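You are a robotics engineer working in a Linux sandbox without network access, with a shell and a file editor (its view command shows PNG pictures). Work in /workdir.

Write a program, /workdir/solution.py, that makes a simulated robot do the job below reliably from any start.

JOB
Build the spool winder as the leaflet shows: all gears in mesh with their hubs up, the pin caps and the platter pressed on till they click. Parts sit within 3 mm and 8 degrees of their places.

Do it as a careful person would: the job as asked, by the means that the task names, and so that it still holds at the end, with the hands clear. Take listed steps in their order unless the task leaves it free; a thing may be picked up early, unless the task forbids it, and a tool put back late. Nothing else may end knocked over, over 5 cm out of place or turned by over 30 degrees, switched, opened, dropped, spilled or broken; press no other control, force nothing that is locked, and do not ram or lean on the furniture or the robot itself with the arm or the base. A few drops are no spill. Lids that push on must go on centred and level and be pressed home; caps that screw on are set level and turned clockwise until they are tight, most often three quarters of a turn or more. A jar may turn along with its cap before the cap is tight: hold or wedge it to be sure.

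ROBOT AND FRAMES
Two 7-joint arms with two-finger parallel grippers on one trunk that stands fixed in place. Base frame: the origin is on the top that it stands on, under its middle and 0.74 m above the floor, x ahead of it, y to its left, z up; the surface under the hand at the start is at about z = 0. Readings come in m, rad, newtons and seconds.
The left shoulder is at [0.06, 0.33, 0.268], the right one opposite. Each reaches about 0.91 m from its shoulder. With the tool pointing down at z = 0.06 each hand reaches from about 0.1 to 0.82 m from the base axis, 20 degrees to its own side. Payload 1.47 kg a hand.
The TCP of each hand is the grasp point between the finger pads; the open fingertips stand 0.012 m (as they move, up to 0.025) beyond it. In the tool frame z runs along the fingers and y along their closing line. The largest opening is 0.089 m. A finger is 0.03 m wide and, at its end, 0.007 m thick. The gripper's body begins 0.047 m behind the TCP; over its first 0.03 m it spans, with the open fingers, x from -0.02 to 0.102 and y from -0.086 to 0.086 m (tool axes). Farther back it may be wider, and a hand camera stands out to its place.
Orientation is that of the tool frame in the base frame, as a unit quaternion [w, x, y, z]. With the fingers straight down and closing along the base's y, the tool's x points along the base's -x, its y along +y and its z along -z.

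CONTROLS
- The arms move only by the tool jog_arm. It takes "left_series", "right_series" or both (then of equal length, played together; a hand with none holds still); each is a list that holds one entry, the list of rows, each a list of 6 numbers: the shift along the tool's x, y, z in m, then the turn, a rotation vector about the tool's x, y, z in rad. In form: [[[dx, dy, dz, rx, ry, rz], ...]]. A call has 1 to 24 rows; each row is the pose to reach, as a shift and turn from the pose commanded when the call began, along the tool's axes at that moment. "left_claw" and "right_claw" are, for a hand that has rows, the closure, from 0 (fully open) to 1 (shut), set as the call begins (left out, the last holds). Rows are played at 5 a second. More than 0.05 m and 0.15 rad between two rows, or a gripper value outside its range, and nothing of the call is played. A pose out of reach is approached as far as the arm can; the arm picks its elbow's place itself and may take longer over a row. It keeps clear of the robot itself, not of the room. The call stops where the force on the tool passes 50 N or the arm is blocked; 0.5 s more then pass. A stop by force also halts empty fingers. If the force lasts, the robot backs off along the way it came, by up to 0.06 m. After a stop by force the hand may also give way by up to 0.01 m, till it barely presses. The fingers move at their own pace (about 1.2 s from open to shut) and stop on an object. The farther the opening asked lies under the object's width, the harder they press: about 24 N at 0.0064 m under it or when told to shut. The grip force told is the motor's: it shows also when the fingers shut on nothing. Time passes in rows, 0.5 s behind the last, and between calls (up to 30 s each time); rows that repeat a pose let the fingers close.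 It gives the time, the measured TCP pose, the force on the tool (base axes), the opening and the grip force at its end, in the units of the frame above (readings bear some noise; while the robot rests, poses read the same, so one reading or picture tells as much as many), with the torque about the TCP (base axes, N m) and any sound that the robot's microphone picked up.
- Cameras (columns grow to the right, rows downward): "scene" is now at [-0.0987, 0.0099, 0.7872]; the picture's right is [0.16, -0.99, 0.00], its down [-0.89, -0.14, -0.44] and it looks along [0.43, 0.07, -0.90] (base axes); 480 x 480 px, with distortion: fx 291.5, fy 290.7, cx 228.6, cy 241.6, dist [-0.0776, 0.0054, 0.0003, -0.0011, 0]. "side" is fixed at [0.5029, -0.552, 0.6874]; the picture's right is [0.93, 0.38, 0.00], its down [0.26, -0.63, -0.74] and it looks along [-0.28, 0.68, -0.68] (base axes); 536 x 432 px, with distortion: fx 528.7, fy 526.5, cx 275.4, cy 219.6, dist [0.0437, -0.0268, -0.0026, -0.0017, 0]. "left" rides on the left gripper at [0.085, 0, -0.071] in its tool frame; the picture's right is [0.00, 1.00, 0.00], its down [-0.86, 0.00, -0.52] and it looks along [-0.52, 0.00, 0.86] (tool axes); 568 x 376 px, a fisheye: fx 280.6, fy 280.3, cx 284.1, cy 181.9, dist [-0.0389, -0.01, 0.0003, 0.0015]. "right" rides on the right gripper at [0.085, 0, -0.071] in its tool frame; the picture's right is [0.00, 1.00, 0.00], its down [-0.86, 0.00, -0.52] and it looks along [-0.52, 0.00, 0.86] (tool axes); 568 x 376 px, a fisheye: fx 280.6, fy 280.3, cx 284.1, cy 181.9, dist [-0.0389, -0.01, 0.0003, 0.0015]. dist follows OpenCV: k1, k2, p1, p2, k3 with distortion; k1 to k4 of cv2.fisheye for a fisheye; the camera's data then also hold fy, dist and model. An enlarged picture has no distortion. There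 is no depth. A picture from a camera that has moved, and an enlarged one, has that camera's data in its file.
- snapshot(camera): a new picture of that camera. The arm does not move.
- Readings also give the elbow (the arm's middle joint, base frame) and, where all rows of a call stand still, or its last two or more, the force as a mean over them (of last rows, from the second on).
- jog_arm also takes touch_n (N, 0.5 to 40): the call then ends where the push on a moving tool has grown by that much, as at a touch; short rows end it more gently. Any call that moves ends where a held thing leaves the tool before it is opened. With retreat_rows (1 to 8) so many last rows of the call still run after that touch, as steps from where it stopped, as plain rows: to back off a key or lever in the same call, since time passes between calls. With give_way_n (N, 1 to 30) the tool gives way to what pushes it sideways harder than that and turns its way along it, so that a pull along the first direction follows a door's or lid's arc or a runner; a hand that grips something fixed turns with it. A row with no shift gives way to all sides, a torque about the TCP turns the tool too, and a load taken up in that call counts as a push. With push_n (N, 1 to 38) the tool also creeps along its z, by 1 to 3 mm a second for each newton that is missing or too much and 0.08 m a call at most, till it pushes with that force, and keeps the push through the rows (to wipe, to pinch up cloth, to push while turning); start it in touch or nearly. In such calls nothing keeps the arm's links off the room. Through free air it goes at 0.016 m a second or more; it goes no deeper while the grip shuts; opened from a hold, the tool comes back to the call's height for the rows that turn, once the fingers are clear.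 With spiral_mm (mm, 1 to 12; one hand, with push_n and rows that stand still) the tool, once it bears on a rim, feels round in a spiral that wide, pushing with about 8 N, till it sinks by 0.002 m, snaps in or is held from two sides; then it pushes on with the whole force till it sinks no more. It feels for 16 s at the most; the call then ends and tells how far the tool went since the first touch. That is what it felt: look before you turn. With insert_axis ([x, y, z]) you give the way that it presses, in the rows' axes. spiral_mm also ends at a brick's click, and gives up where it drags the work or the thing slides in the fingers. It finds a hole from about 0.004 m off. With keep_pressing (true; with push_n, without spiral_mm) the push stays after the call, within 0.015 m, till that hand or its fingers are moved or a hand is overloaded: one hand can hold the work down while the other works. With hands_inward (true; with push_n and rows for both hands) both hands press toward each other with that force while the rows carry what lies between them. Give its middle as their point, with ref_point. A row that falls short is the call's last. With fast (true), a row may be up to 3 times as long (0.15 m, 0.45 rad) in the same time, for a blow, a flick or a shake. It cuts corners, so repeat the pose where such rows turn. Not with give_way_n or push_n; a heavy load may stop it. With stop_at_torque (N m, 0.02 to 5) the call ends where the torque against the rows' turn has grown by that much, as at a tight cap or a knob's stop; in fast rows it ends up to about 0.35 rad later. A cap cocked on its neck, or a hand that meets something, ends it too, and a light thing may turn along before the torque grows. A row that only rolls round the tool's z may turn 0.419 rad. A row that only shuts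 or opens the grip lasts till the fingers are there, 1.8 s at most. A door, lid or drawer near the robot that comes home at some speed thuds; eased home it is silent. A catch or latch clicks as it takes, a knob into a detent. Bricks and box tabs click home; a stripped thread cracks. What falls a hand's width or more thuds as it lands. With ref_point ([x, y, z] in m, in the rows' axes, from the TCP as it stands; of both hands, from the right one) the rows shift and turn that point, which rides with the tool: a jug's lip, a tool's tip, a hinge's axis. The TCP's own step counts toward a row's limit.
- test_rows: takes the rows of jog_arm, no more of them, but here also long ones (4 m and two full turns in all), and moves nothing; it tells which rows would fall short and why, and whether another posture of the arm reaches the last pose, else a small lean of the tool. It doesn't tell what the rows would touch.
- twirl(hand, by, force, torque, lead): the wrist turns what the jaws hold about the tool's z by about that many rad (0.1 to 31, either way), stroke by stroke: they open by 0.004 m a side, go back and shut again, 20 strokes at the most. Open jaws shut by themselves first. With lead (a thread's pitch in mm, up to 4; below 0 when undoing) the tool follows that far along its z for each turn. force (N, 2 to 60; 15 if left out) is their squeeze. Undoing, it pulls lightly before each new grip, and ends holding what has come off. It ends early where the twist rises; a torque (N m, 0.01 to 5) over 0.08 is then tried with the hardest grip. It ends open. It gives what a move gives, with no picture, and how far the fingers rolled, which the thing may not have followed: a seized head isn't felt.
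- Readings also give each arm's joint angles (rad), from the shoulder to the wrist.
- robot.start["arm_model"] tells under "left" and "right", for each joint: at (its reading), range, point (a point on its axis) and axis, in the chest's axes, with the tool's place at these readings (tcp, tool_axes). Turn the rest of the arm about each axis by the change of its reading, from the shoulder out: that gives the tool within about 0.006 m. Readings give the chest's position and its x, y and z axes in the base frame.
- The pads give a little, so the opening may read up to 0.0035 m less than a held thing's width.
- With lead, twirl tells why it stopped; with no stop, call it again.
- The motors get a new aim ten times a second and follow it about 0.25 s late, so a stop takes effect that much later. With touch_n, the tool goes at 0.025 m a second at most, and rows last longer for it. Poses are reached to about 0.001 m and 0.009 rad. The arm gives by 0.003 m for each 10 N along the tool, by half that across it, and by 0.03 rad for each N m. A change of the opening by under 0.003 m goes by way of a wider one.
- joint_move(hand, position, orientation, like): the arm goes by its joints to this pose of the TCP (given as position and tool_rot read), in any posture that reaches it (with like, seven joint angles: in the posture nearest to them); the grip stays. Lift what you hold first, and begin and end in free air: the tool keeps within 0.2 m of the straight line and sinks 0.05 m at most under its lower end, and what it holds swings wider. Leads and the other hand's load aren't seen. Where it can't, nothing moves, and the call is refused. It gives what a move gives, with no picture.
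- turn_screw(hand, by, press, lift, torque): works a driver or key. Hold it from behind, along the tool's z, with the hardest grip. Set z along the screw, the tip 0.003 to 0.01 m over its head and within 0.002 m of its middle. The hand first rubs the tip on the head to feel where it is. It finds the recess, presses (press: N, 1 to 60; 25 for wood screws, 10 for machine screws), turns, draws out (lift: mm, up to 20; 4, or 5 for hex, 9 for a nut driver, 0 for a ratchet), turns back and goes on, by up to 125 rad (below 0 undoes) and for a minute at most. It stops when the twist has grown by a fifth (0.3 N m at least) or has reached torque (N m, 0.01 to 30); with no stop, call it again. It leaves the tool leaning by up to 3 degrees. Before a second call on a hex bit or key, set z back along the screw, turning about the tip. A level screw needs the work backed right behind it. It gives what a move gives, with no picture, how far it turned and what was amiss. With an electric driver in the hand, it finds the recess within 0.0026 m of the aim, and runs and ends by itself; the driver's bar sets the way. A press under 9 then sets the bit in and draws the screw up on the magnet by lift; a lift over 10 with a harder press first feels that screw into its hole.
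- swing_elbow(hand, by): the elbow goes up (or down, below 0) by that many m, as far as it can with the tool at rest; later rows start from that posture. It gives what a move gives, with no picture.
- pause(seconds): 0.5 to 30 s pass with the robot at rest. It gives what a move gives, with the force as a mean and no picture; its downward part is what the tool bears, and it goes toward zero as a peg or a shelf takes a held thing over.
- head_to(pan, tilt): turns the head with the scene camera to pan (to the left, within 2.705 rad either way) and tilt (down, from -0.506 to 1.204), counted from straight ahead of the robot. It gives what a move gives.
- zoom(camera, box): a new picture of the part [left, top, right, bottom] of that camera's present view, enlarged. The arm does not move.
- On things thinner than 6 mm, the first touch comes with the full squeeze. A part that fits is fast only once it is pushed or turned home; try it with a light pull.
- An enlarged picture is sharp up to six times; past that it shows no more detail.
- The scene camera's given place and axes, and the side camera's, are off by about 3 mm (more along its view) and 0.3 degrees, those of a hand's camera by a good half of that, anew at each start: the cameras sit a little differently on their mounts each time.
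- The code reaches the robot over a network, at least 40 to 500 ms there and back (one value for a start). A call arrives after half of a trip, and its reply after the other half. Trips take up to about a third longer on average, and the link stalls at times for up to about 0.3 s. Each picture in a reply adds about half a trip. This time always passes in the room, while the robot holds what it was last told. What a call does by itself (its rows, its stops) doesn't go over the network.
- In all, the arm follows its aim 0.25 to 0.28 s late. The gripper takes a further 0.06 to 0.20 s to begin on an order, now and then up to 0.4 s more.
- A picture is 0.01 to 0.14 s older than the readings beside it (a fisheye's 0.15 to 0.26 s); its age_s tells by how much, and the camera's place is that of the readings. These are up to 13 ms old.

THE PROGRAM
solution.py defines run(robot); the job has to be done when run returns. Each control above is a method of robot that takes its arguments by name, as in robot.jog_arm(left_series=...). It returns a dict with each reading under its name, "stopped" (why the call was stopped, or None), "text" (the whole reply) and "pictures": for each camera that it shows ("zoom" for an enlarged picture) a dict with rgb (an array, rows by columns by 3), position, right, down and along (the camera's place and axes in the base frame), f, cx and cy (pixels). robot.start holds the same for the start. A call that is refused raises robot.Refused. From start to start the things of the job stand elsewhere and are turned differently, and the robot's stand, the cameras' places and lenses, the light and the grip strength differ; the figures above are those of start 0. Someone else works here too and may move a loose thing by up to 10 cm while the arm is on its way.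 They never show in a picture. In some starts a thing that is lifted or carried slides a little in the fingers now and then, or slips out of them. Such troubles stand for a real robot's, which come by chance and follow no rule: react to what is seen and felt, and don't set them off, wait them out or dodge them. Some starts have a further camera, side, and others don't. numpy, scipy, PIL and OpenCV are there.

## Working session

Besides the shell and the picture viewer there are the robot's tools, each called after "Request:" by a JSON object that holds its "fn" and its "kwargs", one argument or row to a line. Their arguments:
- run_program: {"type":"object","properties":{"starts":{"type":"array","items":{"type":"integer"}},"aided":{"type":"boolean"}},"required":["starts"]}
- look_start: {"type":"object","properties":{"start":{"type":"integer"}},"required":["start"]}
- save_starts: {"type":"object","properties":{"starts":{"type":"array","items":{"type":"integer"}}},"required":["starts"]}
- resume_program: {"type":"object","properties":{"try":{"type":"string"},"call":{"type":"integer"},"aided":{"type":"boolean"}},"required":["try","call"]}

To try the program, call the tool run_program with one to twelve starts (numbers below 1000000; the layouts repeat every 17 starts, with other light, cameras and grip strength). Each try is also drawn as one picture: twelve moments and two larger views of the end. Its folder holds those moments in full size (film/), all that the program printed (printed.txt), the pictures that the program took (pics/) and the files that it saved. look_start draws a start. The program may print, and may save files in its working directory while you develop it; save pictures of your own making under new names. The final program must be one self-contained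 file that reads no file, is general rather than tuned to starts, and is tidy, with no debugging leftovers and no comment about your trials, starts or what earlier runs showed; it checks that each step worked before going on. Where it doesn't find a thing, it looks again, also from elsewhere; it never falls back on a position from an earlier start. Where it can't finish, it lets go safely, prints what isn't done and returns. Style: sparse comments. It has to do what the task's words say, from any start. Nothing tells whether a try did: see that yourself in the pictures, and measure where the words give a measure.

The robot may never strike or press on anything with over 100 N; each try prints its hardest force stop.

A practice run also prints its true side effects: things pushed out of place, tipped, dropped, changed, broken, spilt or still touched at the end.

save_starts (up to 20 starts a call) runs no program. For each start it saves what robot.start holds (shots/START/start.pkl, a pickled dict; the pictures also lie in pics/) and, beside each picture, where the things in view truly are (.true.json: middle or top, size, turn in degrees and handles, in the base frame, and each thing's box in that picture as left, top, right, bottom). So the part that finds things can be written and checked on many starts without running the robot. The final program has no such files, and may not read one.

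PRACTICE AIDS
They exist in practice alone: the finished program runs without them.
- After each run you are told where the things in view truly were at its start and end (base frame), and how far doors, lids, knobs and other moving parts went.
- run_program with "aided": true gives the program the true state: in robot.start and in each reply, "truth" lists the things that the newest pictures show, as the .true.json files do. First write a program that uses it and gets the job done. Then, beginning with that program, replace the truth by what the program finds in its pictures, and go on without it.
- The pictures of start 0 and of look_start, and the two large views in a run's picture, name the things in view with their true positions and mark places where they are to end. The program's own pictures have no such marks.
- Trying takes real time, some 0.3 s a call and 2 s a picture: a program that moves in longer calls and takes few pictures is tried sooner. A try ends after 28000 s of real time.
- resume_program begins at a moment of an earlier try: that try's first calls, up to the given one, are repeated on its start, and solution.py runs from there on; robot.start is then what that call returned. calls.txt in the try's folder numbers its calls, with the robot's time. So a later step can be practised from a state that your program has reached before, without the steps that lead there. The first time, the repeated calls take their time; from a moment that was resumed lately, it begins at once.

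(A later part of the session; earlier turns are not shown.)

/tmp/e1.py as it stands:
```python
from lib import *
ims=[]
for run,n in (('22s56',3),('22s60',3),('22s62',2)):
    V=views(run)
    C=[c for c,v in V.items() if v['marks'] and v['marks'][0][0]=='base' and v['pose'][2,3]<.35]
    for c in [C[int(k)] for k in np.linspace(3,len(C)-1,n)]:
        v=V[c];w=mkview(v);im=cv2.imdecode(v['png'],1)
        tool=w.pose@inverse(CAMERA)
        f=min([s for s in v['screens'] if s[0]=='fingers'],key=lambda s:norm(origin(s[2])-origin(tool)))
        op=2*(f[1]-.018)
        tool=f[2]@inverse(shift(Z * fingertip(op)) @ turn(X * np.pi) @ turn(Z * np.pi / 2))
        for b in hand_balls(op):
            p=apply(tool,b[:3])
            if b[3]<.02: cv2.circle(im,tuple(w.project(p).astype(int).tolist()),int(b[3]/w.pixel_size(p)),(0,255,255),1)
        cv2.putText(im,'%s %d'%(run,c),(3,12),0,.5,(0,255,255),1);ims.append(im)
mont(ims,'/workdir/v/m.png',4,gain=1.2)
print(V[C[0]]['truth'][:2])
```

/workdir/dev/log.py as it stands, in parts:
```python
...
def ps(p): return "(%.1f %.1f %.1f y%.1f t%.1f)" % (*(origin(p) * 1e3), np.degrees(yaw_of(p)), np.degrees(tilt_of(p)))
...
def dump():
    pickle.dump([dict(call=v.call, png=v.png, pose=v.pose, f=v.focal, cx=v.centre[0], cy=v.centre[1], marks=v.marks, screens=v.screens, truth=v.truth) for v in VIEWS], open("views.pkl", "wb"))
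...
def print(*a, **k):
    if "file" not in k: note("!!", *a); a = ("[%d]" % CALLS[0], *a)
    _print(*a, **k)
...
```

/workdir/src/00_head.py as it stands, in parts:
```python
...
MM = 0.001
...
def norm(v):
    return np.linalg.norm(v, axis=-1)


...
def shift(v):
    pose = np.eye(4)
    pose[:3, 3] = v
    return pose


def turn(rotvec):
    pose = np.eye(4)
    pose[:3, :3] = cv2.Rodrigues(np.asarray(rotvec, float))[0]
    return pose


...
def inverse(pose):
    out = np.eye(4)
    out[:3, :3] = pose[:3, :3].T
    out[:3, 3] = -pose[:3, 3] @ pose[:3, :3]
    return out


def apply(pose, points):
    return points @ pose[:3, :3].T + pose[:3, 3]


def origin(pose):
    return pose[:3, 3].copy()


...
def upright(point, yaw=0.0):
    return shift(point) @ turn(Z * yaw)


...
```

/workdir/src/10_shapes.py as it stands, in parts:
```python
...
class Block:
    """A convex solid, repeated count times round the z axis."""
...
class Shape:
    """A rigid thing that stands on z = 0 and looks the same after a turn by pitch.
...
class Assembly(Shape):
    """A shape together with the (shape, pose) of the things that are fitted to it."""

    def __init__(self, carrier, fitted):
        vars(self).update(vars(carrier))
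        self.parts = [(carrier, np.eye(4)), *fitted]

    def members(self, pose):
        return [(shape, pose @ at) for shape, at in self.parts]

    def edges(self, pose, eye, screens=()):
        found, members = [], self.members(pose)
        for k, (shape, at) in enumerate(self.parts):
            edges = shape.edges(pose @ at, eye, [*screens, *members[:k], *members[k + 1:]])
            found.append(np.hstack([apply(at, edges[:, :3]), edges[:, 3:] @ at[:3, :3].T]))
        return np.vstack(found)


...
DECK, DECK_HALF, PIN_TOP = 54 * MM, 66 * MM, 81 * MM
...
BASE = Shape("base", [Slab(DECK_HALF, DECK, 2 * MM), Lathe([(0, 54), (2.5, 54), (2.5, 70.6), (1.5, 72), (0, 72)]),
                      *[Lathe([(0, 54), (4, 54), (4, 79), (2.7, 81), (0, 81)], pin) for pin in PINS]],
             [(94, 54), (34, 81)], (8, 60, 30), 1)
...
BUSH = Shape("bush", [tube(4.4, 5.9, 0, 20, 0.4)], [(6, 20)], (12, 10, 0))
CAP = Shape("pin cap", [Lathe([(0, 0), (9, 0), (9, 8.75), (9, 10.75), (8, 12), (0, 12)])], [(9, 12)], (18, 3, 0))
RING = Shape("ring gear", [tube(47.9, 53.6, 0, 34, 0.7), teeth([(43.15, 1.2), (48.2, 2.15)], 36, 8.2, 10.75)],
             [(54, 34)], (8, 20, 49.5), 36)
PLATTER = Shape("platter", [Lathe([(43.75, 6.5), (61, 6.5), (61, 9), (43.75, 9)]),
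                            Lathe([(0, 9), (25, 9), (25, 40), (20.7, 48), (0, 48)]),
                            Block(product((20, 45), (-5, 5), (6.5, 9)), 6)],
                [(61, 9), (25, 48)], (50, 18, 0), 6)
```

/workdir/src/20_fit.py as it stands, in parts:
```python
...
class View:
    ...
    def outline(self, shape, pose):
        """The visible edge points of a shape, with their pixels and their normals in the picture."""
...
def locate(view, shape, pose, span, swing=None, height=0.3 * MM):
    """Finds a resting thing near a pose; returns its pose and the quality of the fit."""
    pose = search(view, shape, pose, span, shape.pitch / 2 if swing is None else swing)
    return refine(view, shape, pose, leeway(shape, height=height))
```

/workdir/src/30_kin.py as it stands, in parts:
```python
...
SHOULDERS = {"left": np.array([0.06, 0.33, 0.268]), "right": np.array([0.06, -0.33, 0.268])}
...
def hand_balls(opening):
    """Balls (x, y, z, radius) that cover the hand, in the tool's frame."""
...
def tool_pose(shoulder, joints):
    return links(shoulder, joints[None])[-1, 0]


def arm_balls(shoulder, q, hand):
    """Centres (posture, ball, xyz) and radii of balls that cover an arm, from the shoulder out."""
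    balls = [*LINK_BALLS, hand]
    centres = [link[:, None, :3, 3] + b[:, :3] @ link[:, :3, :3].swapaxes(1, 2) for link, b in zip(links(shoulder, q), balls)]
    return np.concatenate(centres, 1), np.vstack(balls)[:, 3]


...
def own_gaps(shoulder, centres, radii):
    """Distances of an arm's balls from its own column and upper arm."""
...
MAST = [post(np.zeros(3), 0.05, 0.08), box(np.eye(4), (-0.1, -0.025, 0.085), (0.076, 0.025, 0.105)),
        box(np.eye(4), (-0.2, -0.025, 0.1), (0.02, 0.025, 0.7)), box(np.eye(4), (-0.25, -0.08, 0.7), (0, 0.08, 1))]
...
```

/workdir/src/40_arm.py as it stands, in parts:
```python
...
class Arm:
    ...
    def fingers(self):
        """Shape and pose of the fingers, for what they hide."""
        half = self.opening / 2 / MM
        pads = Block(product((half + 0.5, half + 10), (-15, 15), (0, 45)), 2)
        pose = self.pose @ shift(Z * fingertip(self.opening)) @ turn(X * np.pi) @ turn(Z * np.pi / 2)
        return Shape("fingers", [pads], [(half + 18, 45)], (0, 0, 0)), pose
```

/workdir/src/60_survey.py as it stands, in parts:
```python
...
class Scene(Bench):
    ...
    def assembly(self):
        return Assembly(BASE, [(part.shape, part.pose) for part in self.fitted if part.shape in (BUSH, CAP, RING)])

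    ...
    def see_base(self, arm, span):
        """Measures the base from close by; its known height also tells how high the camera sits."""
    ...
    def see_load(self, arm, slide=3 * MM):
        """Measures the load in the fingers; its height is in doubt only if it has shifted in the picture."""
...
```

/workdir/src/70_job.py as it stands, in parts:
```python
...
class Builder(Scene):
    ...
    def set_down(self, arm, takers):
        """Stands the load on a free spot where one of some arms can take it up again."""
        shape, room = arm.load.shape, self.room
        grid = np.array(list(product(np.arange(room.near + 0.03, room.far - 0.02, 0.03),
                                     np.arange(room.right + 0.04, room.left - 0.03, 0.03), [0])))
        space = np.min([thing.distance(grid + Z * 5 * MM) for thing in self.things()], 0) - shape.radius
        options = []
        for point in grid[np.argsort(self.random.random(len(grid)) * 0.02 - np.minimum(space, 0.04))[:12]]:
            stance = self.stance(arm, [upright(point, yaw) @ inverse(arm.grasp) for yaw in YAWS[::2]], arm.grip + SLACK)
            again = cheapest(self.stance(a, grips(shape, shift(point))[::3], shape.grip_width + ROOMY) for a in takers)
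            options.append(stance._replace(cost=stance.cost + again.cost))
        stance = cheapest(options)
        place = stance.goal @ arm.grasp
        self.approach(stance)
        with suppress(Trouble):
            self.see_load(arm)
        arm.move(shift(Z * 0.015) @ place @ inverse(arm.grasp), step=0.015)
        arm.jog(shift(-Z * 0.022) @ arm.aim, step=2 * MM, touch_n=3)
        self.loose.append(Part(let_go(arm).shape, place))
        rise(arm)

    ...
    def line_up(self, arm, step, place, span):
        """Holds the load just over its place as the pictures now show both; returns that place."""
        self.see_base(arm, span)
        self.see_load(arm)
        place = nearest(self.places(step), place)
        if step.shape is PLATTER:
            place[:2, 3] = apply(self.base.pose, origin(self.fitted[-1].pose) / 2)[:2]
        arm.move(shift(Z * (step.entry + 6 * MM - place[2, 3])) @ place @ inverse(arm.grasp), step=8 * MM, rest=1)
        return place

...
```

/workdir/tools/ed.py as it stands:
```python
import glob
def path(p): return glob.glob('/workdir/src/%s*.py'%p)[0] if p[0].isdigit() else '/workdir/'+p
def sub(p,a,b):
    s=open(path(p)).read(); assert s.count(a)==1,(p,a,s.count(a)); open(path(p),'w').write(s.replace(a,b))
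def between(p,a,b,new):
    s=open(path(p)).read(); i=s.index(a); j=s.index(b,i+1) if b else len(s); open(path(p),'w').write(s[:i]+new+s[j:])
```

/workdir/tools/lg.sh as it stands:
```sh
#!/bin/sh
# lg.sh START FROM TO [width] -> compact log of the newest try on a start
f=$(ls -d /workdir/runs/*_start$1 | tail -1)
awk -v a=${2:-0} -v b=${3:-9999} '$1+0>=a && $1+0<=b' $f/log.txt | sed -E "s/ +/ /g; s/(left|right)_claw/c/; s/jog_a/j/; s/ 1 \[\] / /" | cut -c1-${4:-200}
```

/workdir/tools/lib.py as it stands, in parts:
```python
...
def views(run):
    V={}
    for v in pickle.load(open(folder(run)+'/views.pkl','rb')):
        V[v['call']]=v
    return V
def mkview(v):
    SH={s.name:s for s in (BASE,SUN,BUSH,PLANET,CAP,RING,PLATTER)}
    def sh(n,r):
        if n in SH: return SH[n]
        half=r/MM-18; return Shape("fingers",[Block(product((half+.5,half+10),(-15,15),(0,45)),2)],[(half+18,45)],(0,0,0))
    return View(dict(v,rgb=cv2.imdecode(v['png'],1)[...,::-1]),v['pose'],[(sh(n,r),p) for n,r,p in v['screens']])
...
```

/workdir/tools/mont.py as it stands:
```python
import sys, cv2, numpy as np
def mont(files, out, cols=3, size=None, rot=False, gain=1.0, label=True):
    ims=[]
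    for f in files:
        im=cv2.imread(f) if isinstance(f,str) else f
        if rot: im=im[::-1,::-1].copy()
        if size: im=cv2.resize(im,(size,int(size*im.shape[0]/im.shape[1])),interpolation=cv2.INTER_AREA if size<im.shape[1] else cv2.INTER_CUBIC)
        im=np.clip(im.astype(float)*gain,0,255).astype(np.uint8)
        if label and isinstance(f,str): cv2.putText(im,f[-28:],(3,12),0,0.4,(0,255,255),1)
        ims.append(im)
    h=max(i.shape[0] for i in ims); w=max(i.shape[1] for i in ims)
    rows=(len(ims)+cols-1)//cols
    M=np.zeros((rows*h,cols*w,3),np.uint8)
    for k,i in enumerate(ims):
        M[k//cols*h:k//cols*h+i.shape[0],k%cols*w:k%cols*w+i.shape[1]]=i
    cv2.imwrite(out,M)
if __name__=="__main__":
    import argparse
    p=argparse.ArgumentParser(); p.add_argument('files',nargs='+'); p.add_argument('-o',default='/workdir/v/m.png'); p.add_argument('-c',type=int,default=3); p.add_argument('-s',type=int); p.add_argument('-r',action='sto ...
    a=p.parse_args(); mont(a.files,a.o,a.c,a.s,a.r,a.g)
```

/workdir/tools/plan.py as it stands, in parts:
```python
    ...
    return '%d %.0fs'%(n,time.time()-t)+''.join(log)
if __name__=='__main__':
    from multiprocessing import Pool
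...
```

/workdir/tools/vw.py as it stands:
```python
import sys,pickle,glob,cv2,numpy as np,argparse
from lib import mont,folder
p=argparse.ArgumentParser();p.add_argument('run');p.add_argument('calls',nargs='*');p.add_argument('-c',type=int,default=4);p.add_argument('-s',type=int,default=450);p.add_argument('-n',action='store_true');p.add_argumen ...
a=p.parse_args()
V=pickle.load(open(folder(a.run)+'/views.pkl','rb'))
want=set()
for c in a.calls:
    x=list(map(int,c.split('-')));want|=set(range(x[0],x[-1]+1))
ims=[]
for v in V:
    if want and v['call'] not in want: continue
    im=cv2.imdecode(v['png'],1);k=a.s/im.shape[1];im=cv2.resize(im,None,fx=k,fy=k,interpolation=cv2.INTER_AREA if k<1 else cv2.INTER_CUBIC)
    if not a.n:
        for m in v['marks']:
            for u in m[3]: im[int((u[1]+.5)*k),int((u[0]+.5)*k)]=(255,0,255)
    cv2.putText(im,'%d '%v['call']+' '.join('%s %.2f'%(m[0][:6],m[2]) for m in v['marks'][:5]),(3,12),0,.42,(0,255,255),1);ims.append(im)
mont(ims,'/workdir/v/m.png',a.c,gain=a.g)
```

View /workdir/v/m.png

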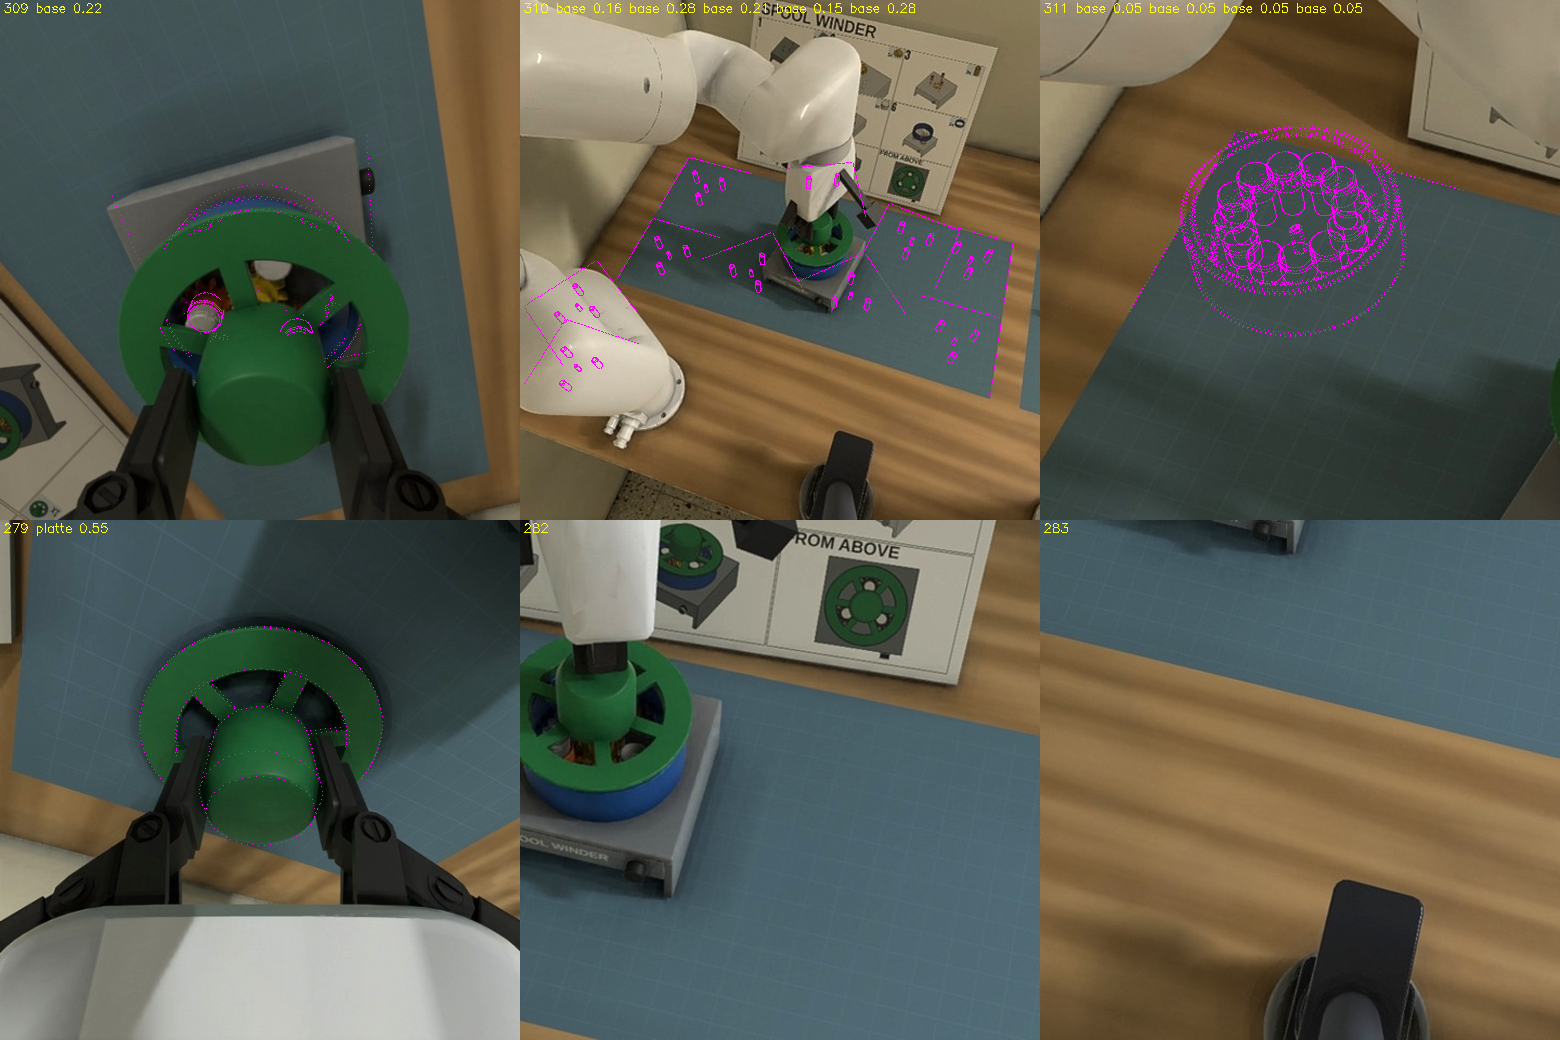

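```bash
cd /workdir/tools && python3 - < /tmp/e1.py
```

```text
[{'name': 'winder base', 'centre': [0.314, 0.172, 0.041], 'size': [0.132, 0.142, 0.081], 'yaw': 89.0, 'tilt': 0, 'foot_top_z': [0.0, 0.081]}, {'name': 'sun gear', 'centre': [0.31, 0.169, 0.145], 'size': [0.034, 0.034, 0.019], 'yaw': -167.0, 'tilt': 1, 'foot_top_z': [0.135, 0.155]}]
```

View /workdir/v/m.png

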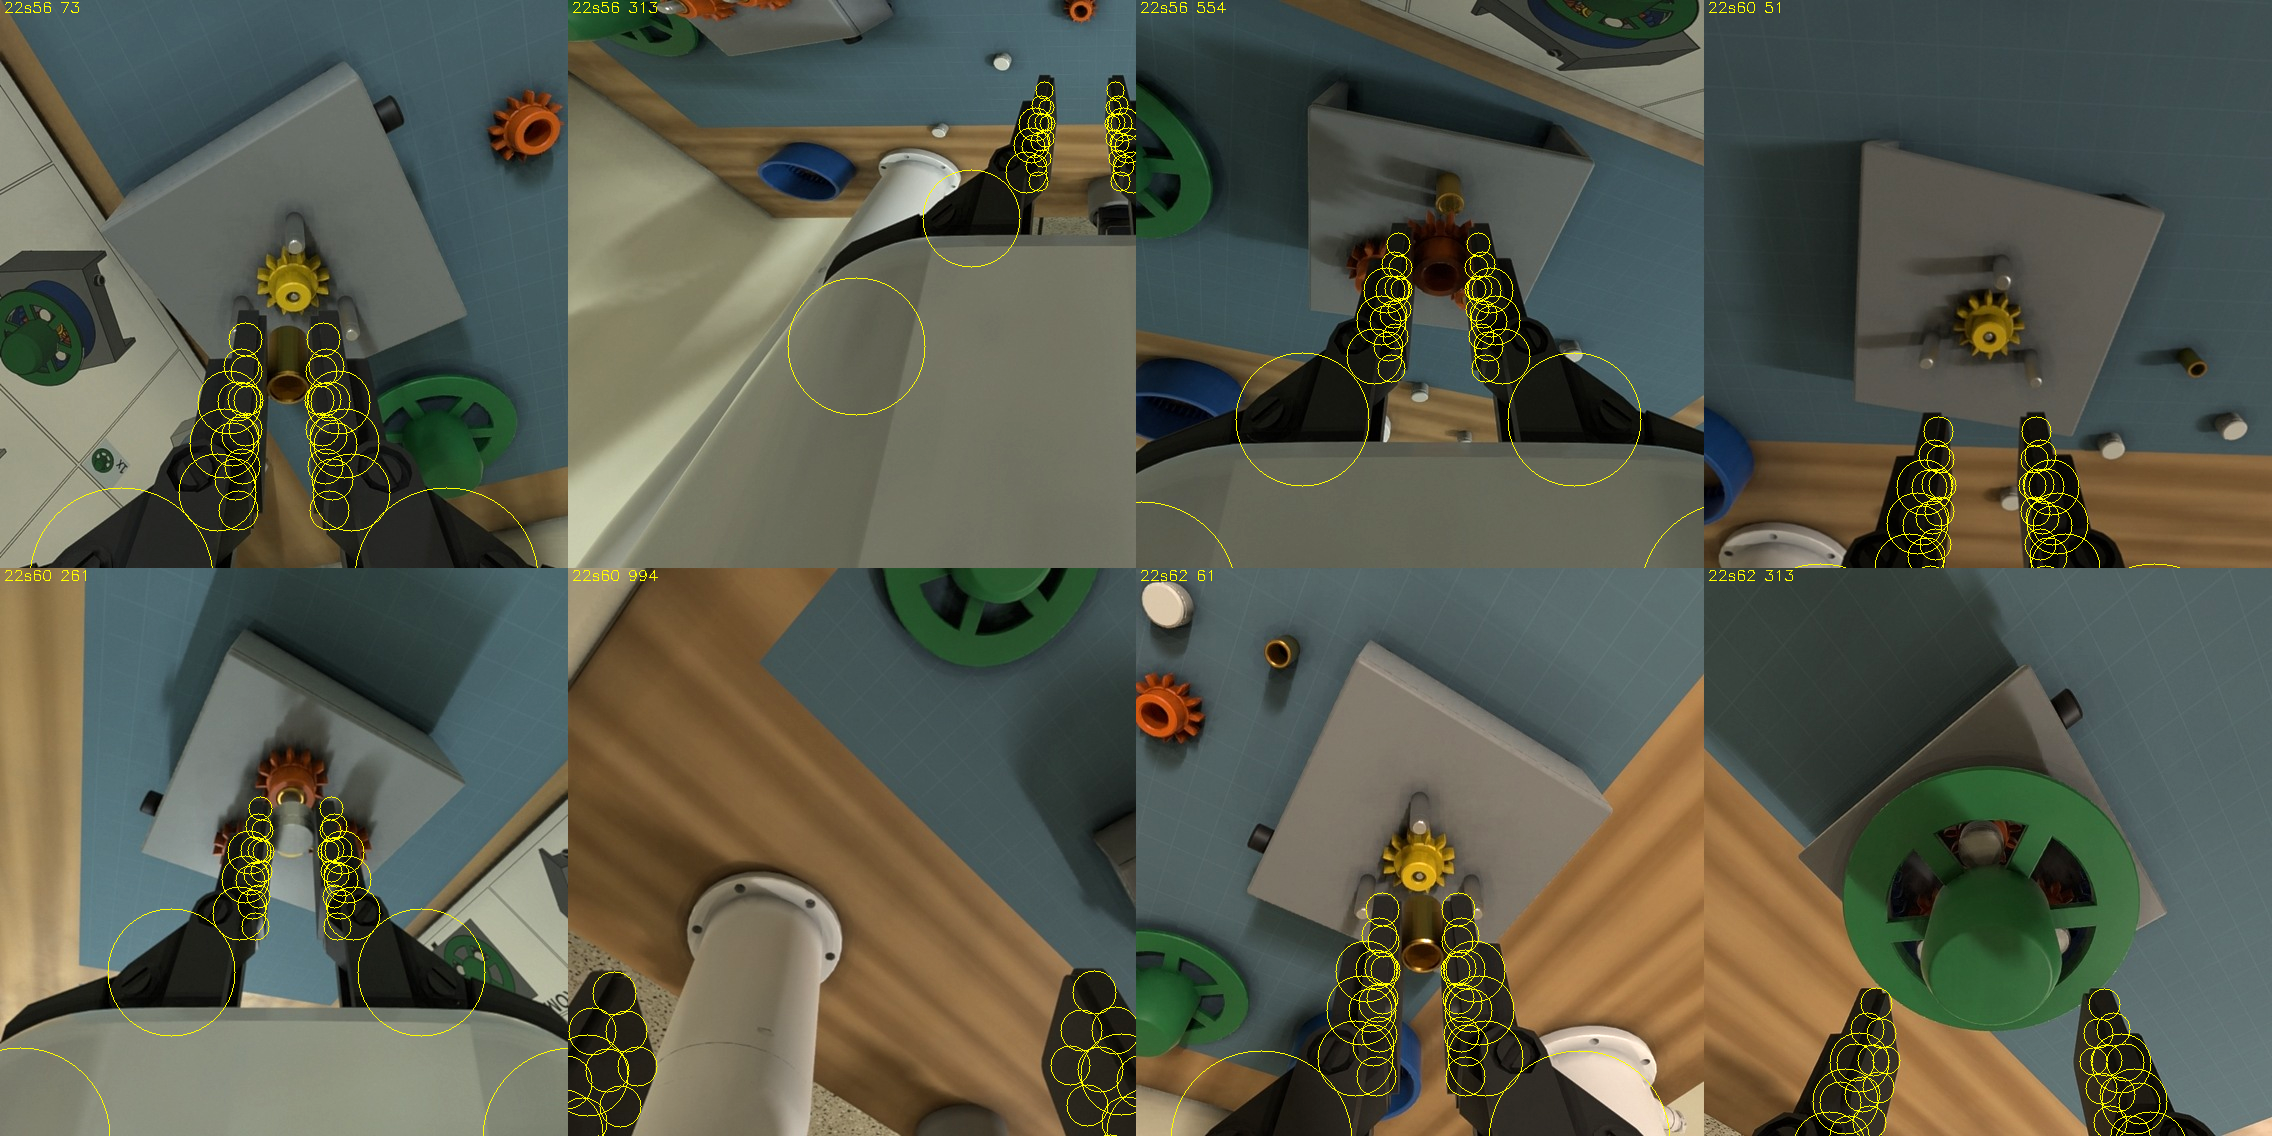

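```bash
cd /workdir/tools && cat > basefit.py <<'E'
import os; os.environ['OMP_NUM_THREADS']='1'
from lib import *
import lib
cv2.setNumThreads(1)
def data(runs):
    for run in runs:
        V=views(run)
        for c,v in V.items():
            if not(v['marks'] and v['marks'][0][0]=='base' and v['pose'][2,3]<.3): continue
            S=v['screens']; names=[s[0] for s in S]
            if 'base' not in names: continue
            T=[t for t in v['truth'] if t['name']=='winder base']
            if not T: continue
            t=T[0]; true=upright([*t['centre'][:2],0],np.radians(t['yaw']-90))@shift(-X*.0045)
            k=names.index('base'); bp=S[k][2]
            if norm(origin(bp-true))>.03: continue
            load=[n for n in names[k+1:] if n!='fingers']
            yield run,c,v,true,bp,k,(load or [''])[0]
def big_fingers(s,p):
    half=s.radius/MM-18
    c=[(half+.5,y,z) for y in(-15,15) for z in(-1,60)]+[(half+10,y,-1) for y in(-15,15)]+[(half+24,y,60) for y in(-15,15)]
    return Shape('fingers',[Block(c,2)],[(half+30,60)],(0,0,0)),p
class Asm(Assembly):
    def edges(self, pose, eye, screens=()):
        found, members = [], self.members(pose)
        for k, (shape, at) in enumerate(self.parts):
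            edges = shape.edges(pose @ at, eye, [*screens, *members[:k], *members[k + 1:]])[::5 if k else 1]
            found.append(np.hstack([apply(at, edges[:, :3]), edges[:, 3:] @ at[:3, :3].T]))
        return np.vstack(found)
def one(run):
    rng=np.random.default_rng(1); out=[]
    for run,c,v,true,bp,k,load in data([run]):
        if run in('22s56','22s64') and c>130 or c>330: continue
        if load!='platter' and rng.random()<.5: continue
        w=mkview(v); S=w.screens
        init=shift([*rng.uniform(-5,5,2)*MM,0])@true@turn(Z*rng.uniform(-.02,.02))
        fitted=[(s,inverse(bp)@p) for s,p in S[:k] if p[2,3]>.04]
        w.screens=[(s,init@p) for s,p in fitted]+[big_fingers(*s) if s[0].name=='fingers' else s for s in S[k+1:]]
        row=[]
        for shape in (BASE,Asm(BASE,[f for f in fitted if f[0] in(CAP,RING)])):
            p,q=locate(w,shape,init,10*MM,.04,2*MM)
            row.append([*(apply(p,Z*DECK)-apply(true,Z*DECK))*1e3,q])
        out.append((run,c,load,len(fitted),np.array(row)))
    return out
if __name__=='__main__':
    from multiprocessing import Pool
    R=sum(Pool(2).map(one,['22s%d'%s for s in(51,55,56,57,58,60,61,62,63,64,65,66)]),[])
    pickle.dump(R,open('/tmp/bf.pkl','wb'));print(len(R))
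    for run,c,load,n,r in R:
        if norm(r[:,:2]).max()>5 or norm(r[0,:2]-r[1,:2])>.7 or r[:,3].min()<.45: print(run,c,load,n,*r)
E
time python3 basefit.py
```

```text
222
22s51 311 platter 11 [0.26 1.72 0.18 0.82] [1.11 2.61 0.17 0.62]
22s55 305  11 [0.38 2.94 0.33 0.7 ] [0.55 2.03 0.37 0.59]
22s55 318 platter 11 [-1.17 -1.16  0.01  0.79] [-1.2   0.24  0.1   0.57]
22s60 309 platter 11 [ 3.65 -1.88  0.07  0.37] [ 1.6  -1.11  0.1   0.38]
22s61 204  8 [-0.87 -2.38 -0.64  0.67] [-1.04 -1.44  0.09  0.75]
22s61 298 platter 11 [ 2.03 -1.37  0.02  0.87] [1.67 0.5  0.08 0.64]
22s61 301 platter 11 [ 2.83 -2.82  0.38  0.58] [1.88 0.61 0.25 0.59]
22s63 300 platter 11 [1.16 1.43 0.1  0.66] [0.67 3.03 0.17 0.55]
22s65 318 platter 11 [-0.38 -3.01  0.15  0.85] [-1.2  -1.57  0.22  0.63]
22s66 304 platter 11 [ 0.5  -1.78  0.05  0.79] [ 1.19 -1.6   0.11  0.57]
real	0m43.914s
user	1m12.475s
sys	0m1.219s
```

```bash
cd /workdir/tools && cat > /tmp/e1.py <<'E'
from basefit import *
R=pickle.load(open('/tmp/bf.pkl','rb'))
print(np.percentile([r[4][:,3] for r in R],[0,1,5,25,50],axis=0))
ims=[]
for run,c,v,true,bp,k,load in data(['22s60','22s61']):
    if (run,c) not in (('22s60',309),('22s61',301),('22s61',204)): continue
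    w=mkview(v); S=w.screens
    fitted=[(s,inverse(bp)@p) for s,p in S[:k] if p[2,3]>.04]
    w.screens=[big_fingers(*s) if s[0].name=='fingers' else s for s in S]
    sh=Asm(BASE,[f for f in fitted if f[0] in(CAP,RING)])
    p,q=locate(w,sh,bp,10*MM,.04,2*MM);print(ps(bp),ps(p),ps(true),q)
    im=cv2.imdecode(v['png'],1)
    for u in w.outline(sh,p)[1]: cv2.circle(im,tuple(u.round().astype(int).tolist()),1,(255,0,255),-1)
    for s in w.screens:
        if s[0].name=='fingers':
            for u in w.outline(*s)[1]: cv2.circle(im,tuple(u.round().astype(int).tolist()),1,(0,255,255),-1)
    ims.append(im)
mont(ims,'/workdir/v/m.png',3,gain=1.2)
E
python3 - < /tmp/e1.py
```

```text
[[0.37 0.38]
 [0.53 0.51]
 [0.58 0.56]
 [0.66 0.63]
 [0.72 0.7 ]]
(354.0 144.3 0.0 y170.5 t0.0) (358.1 143.2 0.1 y170.8 t0.0) (356.4 144.3 0.0 y171.0 t0.0) 0.40303820481850916
(415.9 170.5 0.0 y101.3 t0.0) (415.8 170.2 0.0 y101.3 t0.0) (416.9 171.6 0.0 y101.0 t0.0) 0.7725369021298056
(418.5 172.1 0.0 y101.3 t0.0) (418.9 171.9 0.3 y101.4 t0.0) (416.9 171.6 0.0 y101.0 t0.0) 0.5827889020095808
```

View /workdir/v/m.png

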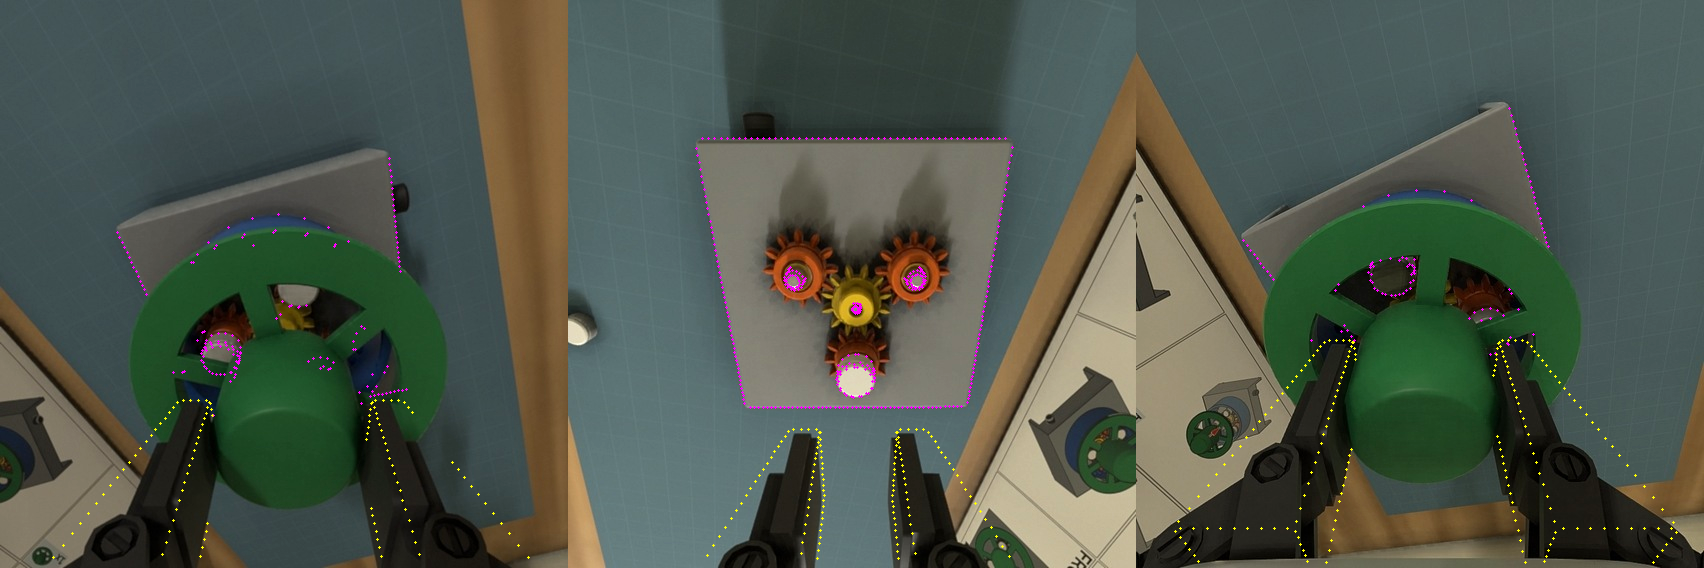

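```bash
cd /workdir/tools && python3 - <<'E'
from ed import *
sub('10','''[*screens, *members[:k], *members[k + 1:]])
''','''[*screens, *members[:k], *members[k + 1:]])[::5 if k else 1]
''')
sub('10','of the things that are fitted to it."""','of the things fitted to it, whose edges count less."""')
sub('60','(BUSH, CAP, RING)])','(CAP, RING, PLATTER)])')
sub('40','''        pads = Block(product((half + 0.5, half + 10), (-15, 15), (0, 45)), 2)
''','''        pads = Block([(half + x, y, z) for x, z in ((0.5, -1), (10, -1), (24, 60), (0.5, 60)) for y in (-15, 15)], 2)
''')
sub('40','[(half + 18, 45)]','[(half + 30, 60)]')
sub('70','''        self.see_base(arm, span)
        self.see_load(arm)
''','''        self.see_load(arm)
        self.see_base(arm, span)
''')
E
cd ..; tools/lg.sh 55 143 149 170; echo; tools/lg.sh 55 278 284 170; echo; tools/lg.sh 62 218 240 150
```

```text
 143 224 fit planet gear (328.6 31.1 -0.0 y0.6 t0.0) q0.56
 144 228 j r 8 [ 1.47 1.71 119.08] {'c': 0.63} -> [328.9 31. 51.4] F [0.2, -0.1, 0.3] w 0.0327 0.2 q [ 1. 0.2 -0.1 2.3 0. 0.6 2.2] 
 145 228 fit planet gear (329.0 32.0 -0.0 y0.6 t0.0) q0.53
 146 230 j r 5 [-0.72 -0.66 16. ] {'touch_n': 5} -> [329.2 32. 34.3] F [0.2, 0.1, -0.6] w 0.0327 0.0 q [ 1. 0.3 -0.1 2.3 0. 0.5 2.2] 
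 147 232 j r 1 [0. 0. 0.] {'c': 1.0} -> [329. 32.1 35.1] F [-1.0, -0.2, -0.3] w 0.0 22.6 q [ 1. 0.3 -0.1 2.3 0. 0.5 2.2] 
 148 234 j r 1 [0. 0. 0.] {'c': 0.63} -> [329. 32. 35.1] F [-0.4, 0.8, 0.6] w 0.0328 0.0 q [ 1. 0.3 -0.1 2.3 0. 0.5 2.2] 
 148 234 !! planet gear: the fingers missed the planet gear
 149 235 j r 5 [ 0. 0. -20.] -> [328.9 32.1 55.7] F [0.6, -0.4, 0.6] w 0.0328 0.0 q [ 1. 0.2 -0.1 2.3 0. 0.6 2.2] 

 278 474 j l 7 [ -4.2 4.36 103.7 ] {'c': 0.78} -> [240.5 413.7 66.2] F [0.3, -0.3, 0.3] w 0.0197 0.1 q [ 0.4 -0.1 -0.8 2.7 3. -0.6 1.1] 
 279 474 fit ring gear (193.7 426.0 0.1 y3.6 t0.0) q0.60
 280 477 j l 6 [-0.22 -1.12 22. ] {'touch_n': 5} -> [241.1 412.9 44.7] F [0.1, 0.8, 0.9] w 0.0197 0.0 q [ 0.9 -0. -1.3 2.7 3. -0.5 1. ] 
 281 479 j l 1 [0. 0. 0.] {'c': 1.0} -> [241.1 412.8 44.6] F [-0.7, -0.9, -0.7] w 0.0076 28.1 q [ 0.9 -0. -1.3 2.7 3. -0.5 1. ] 
 281 479 grasp0 (-0.3 49.2 44.6 y-108.5 t179.7) TRUE [193. 425. 17.] y-17.0 t0 z0.0
 282 479 fit ring gear (191.6 426.9 0.0 y3.5 t0.0) q0.51
 282 479 grasp (-0.5 51.4 44.6 y-108.5 t179.7) [191.58 426.85 17. ] TRUE [193. 425. 17.] y-17.0 t0 z0.0
 283 483 j l 7 [ 0. 0. -125.7] -> [240.4 412.7 115.1] F [0.6, 0.4, -0.8] w 0.0076 27.7 q [ 0.6 -0.4 -0.8 2.7 2.7 -0.8 1.4] stopped in row 6 (left hand): the arm was block
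 283 483 !! ring gear: the left hand met something
 284 484 j l 5 [ 0. -0. -20.] -> [240.6 412.1 135.5] F [-0.2, 0.4, -1.2] w 0.0076 27.9 q [ 0.6 -0.4 -0.8 2.6 2.7 -0.9 1.4] {'hardest press of base, trunk or arm so far': 

 218 325 fit base (308.0 171.6 0.3 y-0.6 t0.0) q0.70
 218 325 fit base (307.9 171.5 0.0 y-0.7 t0.0) q0.70
 218 325 fit sun gear (307.8 171.5 54.0 y-16.7 t0.0) q0.46
 218 325 fit planet gear (322.0 146.1 53.9 y63.5 t0.0) q0.39
 218 325 fit planet gear (322.7 198.4 54.0 y1.9 t0.0) q0.46
 218 325 fit planet gear (278.6 172.5 53.9 y-29.4 t0.0) q0.43
 218 325 fit pin cap (278.1 171.9 75.1 y59.3 t0.0) q0.68
 218 325 ===== pin cap
 218 325 == approach right 3.7 (504.6 185.3 27.1 y180.0 t180.0) [ 0.86 0.84 0. 0.97 0. 1.33 -2.28]
 219 332 joint r -> [504.8 185.1 170.8] F [0.3, -0.5, 0.3] w 0.023 0.1 q [ 0.8 0.8 0. 1. -0. 1.3 -2.3] 
 220 332 fit pin cap (508.4 189.3 -0.0 y0.0 t0.0) q0.70
 221 335 j r 9 [ -3.82 3.98 125.95] {'c': 0.66} -> [509.3 188.4 43.4] F [0.0, -1.1, -0.3] w 0.0299 0.0 q [ 0.8 1. 0. 1.1 -0. 1.1 -2.3] 
 222 335 fit pin cap (508.5 189.5 -0.0 y0.0 t0.0) q0.68
 223 337 j r 5 [-0.14 0.2 17. ] {'touch_n': 5} -> [508. 190.2 26.5] F [-0.1, 1.2, 0.0] w 0.0299 0.1 q [ 0.8 1. 0. 1.1 -0. 1. -2.3] 
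 224 339 j r 1 [0. 0. 0.] {'c': 1.0} -> [508.1 189.4 26.9] F [0.2, -0.2, 0.6] w 0.0179 27.8 q [ 0.8 1. 0. 1.1 -0. 1. -2.3] 
 224 339 grasp0 (-0.4 0.2 26.9 y179.9 t179.9) TRUE [506. 189. 6.] y163.0 t0 z0.0
 225 339 fit pin cap (508.4 190.0 0.0 y0.0 t0.1) q0.46
 225 339 grasp (-0.3 0.6 26.9 y179.9 t179.9) [508.37 189.98 6. ] TRUE [506. 189. 6.] y163.0 t0 z0.0
 226 341 j r 8 [ 0. 0. -142.95] -> [508.5 188.7 169.3] F [0.0, 0.0, -0.1] w 0.0179 27.6 q [ 0.8 0.9 0.1 0.9 -0. 1.4 -2.3] 
 226 341 == approach right load 5.2 (322.9 197.9 101.9 y59.2 t179.9) [ 1.11 0.45 0. 1.61 -0. 1.08 0.07]
 227 345 joint r -> [322.8 197.6 170.2] F [0.6, -0.9, 0.0] w 0.0179 28.1 q [ 1.1 0.4 0. 1.6 -0. 1.1 0.1] 
 228 345 fit base (309.4 169.5 -0.5 y-0.6 t0.0) q0.55
 228 345 fit base (309.5 169.9 0.0 y-0.6 t0.0) q0.55
 228 345 fit sun gear (309.2 169.6 54.0 y-15.8 t0.0) q0.46
 228 345 fit planet gear (323.9 145.2 53.9 y61.3 t0.0) q0.37
 228 345 fit planet gear (324.6 196.2 54.0 y4.1 t0.0) q0.42
 228 345 fit planet gear (280.3 170.8 53.9 y-29.0 t0.0) q0.40
 228 345 grasp0 (-0.3 0.6 26.9 y179.9 t179.9) TRUE [324. 200. 150.] y42.0 t0 z0.144
 229 345 fit pin cap (324.9 197.7 143.3 y-120.6 t0.3) q0.21
 229 345 fit pin cap (324.4 196.9 142.5 y-120.6 t1.1) q0.25
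 229 345 !! pin cap: the pin cap does not sit in the fingers as it did
 229 345 ===== pin cap
 229 345 == approach right load 4.9 (324.4 196.2 101.9 y59.2 t179.9) [ 1.1 0.45 0. 1.62 -0. 1.08 0.07]
 230 348 joint r -> [324.5 196.1 170.1] F [0.5, -0.4, -1.0] w 0.0179 28.5 q [ 1.1 0.4 0. 1.6 -0. 1.1 0.1] 
 231 348 fit base (309.4 170.1 -0.2 y-0.6 t0.0) q0.66
 231 348 fit base (309.4 170.2 0.0 y-0.6 t0.0) q0.66
 231 348 fit sun gear (309.2 169.4 54.0 y-15.5 t0.0) q0.45
 231 348 fit planet gear (323.8 144.9 53.9 y61.5 t0.0) q0.37
 231 348 fit planet gear (324.6 196.0 54.0 y4.3 t0.0) q0.42
 231 348 fit planet gear (280.3 170.4 53.9 y-28.6 t0.0) q0.37
 231 348 grasp0 (-0.3 0.6 26.9 y179.9 t179.9) TRUE [326. 199. 149.] y42.0 t0 z0.143
 232 348 fit pin cap (326.6 196.2 143.2 y-120.6 t0.3) q0.21
 232 348 fit pin cap (326.3 195.7 142.7 y-120.6 t1.0) q0.24
 232 348 !! pin cap: the pin cap does not sit in the fingers as it did
 232 348 == approach right load 6.2 (480.5 -124.6 26.9 y-30.1 t179.9) [ 0.47 0.06 -0.01 2.15 0. 0.93 0.98]
 233 354 joint r -> [ 480. -125.3 169.6] F [-0.5, -0.1, -0.8] w 0.0179 27.8 q [ 0.5 0.1 -0.1 2.2 -0. 0.9 1. ] 
 233 354 grasp0 (-0.3 0.6 26.9 y179.9 t179.9) TRUE [ 483. -127. 149.] y-48.0 t1 z0.143
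 234 354 fit pin cap (480.1 -126.2 142.7 y149.8 t0.4) q0.40
 234 354 fit pin cap (479.5 -125.9 141.7 y149.8 t0.4) q0.50
 234 354 grasp (-0.3 0.7 27.9 y179.9 t179.7) [ 479.51 -125.81 147.69] TRUE [ 483. -127. 149.] y-48.0 t1 z0.143
 235 357 j r 9 [ 0.04 0.01 127.09] -> [ 480.6 -125.5 42.6] F [-0.2, -0.1, -0.5] w 0.0179 27.9 q [ 0.5 0.3 -0. 2.3 0. 0.6 1. ] 
 236 360 j r 12 [-0.02 0.1 22. ] {'touch_n': 3} -> [ 480.6 -124.7 26.7] F [0.1, 0.0, 0.9] w 0.0179 27.9 q [ 0.5 0.3 -0. 2.3 0. 0.5 1. ] TOUCH 
 237 362 j r 1 [0. 0. 0.] {'c': 0.74} -> [ 480.6 -124.8 26.7] F [0.5, 0.0, 0.8] w 0.0222 0.1 q [ 0.5 0.3 -0. 2.3 0. 0.5 1. ] 
 238 363 j r 4 [ 0. 0. -20.] -> [ 480.2 -125.2 46.2] F [0.5, -0.7, -0.4] w 0.0222 0.1 q [ 0.5 0.3 -0. 2.3 0. 0.6 1. ] 
 239 366 j r 7 [ 0. 0. -123.3] -> [ 480.4 -125. 170.4] F [-0.3, 0.3, -1.0] w 0.0222 0.1 q [ 0.5 0.1 -0. 2.1 0. 0.9 1. ] 
 239 366 ===== pin cap
 239 366 == approach right 2.8 (480.0 -125.0 27.1 y15.0 t180.0) [ 0.45 0.06 -0. 2.15 0. 0.94 0.19]
 240 368 joint r -> [ 480.4 -125.1 169.9] F [-0.1, 0.1, 0.5] w 0.0222 0.1 q [ 0.5 0.1 -0. 2.1 0. 0.9 0.2] 
```

```bash
cd /workdir; tools/lg.sh 55 275 288 420 | grep -v "fit\|grasp" | cut -c1-420 | sed -n '1,3p;7,12p'; cd tools; python3 vw.py 22s62 225 229 232 234 -c 4 -s 400
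```

```text
 275 470 joint l -> [385.5 469.5 230.3] F [-1.0, -0.5, -0.6] w 0.0259 0.0 q [ 0.4 -0.4 -0.5 2.4 2.5 -0.7 1.1] 
 276 471 joint l -> [243. 408. 170.2] F [0.7, 0.0, 0.1] w 0.0259 0.0 q [ 0.3 -0.4 -0.6 2.6 2.9 -1. 1.3] 
 278 474 j l 7 [ -4.2 4.36 103.7 ] {'c': 0.78} -> [240.5 413.7 66.2] F [0.3, -0.3, 0.3] w 0.0197 0.1 q [ 0.4 -0.1 -0.8 2.7 3. -0.6 1.1] 
 283 483 !! ring gear: the left hand met something
 284 484 j l 5 [ 0. -0. -20.] -> [240.6 412.1 135.5] F [-0.2, 0.4, -1.2] w 0.0076 27.9 q [ 0.6 -0.4 -0.8 2.6 2.7 -0.9 1.4] {'hardest press of base, trunk or arm so far': '45 N', 'stops so far': 1}
 285 486 j l 2 [ -0. 0. -34.9] -> [241. 411.7 170.1] F [1.3, -0.7, -1.3] w 0.0076 28.1 q [ 0.6 -0.5 -0.7 2.6 2.7 -1. 1.4] {'hardest press of base, trunk or arm so far': '45 N', 'stops so far': 1}
 285 486 ===== ring gear
 285 486 == approach left load 1.8 (368.6 119.5 98.6 y-135.3 t179.7) [-0.57 -0.25 -0.03 2.48 -0. 0.91 1.76]
 286 488 joint l -> [352.7 433.1 169.5] F [-0.6, 0.4, -0.6] w 0.0076 27.9 q [ 0.5 -0.4 -0.5 2.6 2.4 -0.7 1.1] {'hardest press of base, trunk or arm so far': '45 N', 'stops so far': 1}
```

View /workdir/v/m.png

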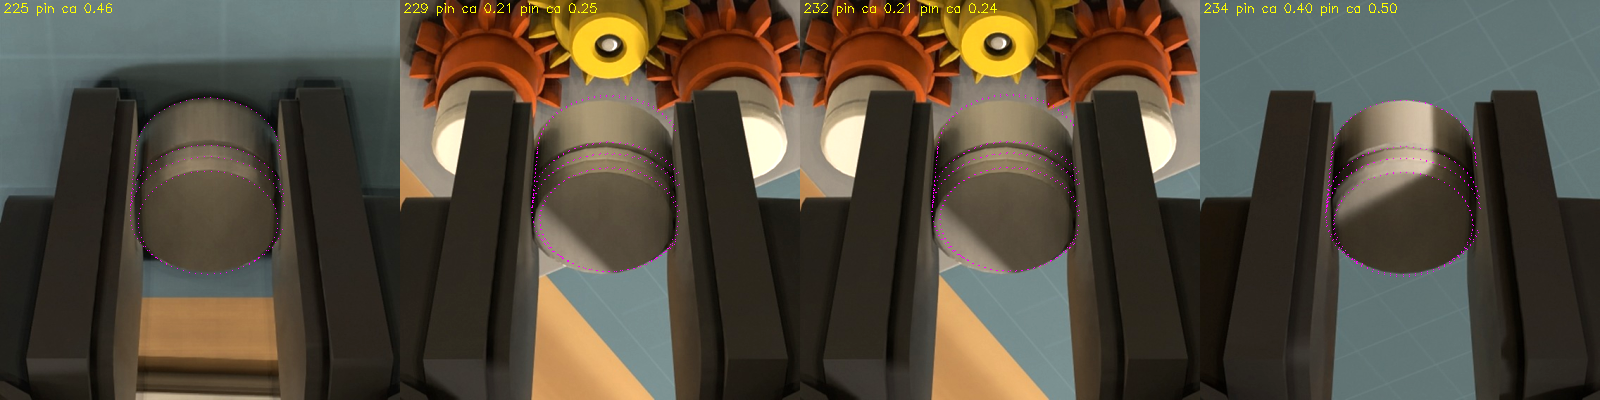

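```bash
cd /workdir; grep -E "^ 283|== room|^ 27[0-4].*approach" runs/022_start55/log.txt | cut -c1-520; grep -l "hardest press" runs/0{19,20,21,22}*/log.txt; cd tools; python3 - <<'E'
from lib import *
sh=SHOULDERS['left'];S=np.array([-1,1,-1,1,-1,1,-1])
for q in ([.3,-.4,-.6,2.6,2.9,-1,1.3],[.9,0,-1.3,2.7,3,-.5,1],[.6,-.4,-.8,2.7,2.7,-.8,1.4]):
    c,r=arm_balls(sh,(S*q)[None],hand_balls(.01))
    print('tcp',origin(tool_pose(sh,S*q))*1e3,'ymax',(c[0,:,1]+r).max()*1e3,(c[0,:,1]+r).argmax(),'own',((own_gaps(sh,c,r)-r)[0]).min()*1e3,((own_gaps(sh,c,r)-r)[0]).argmin(),'mast',[((m(c)-r).min()*1e3).round() for m in MAST])
E
ls runs 2>/dev/null; ls ../runs/022_start55/film | head -20
```

```text
   5    10 == room [ 227.5  527.5 -185.   480.   540. ]
 283   483    jog_a l 7 [   0.     0.  -125.7]  -> [240.4 412.7 115.1] F [0.6, 0.4, -0.8] w 0.0076 27.7 q [ 0.6 -0.4 -0.8  2.7  2.7 -0.8  1.4] stopped in row 6 (left hand): the arm was blocked (forearm on something outside); the commanded pose is now the measured one {'the left forearm leant on something, up to 49 N': '', 'hardest press of base, trunk or arm so far': '45 N', 'stops so far': 1}
 283   483 !! ring gear: the left hand met something
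runs/022_start55/log.txt
tcp [209.71 408.56 161.77] ymax 516.0801905354808 5 own 39.85813950781299 32 mast [np.float64(224.0), np.float64(227.0), np.float64(177.0), np.float64(267.0)]
tcp [215.94 424.28  43.33] ymax 502.472169194207 10 own 32.91123078370164 32 mast [np.float64(240.0), np.float64(246.0), np.float64(199.0), np.float64(256.0)]
tcp [225.03 414.06 111.67] ymax 542.7485814704306 5 own 34.26495110356242 32 mast [np.float64(230.0), np.float64(234.0), np.float64(185.0), np.float64(293.0)]
00_0s.png
01_22s.png
02_46s.png
03_80s.png
04_106s.png
05_135s.png
06_169s.png
07_212s.png
08_269s.png
09_376s.png
10_465s.png
11_562s.png
```

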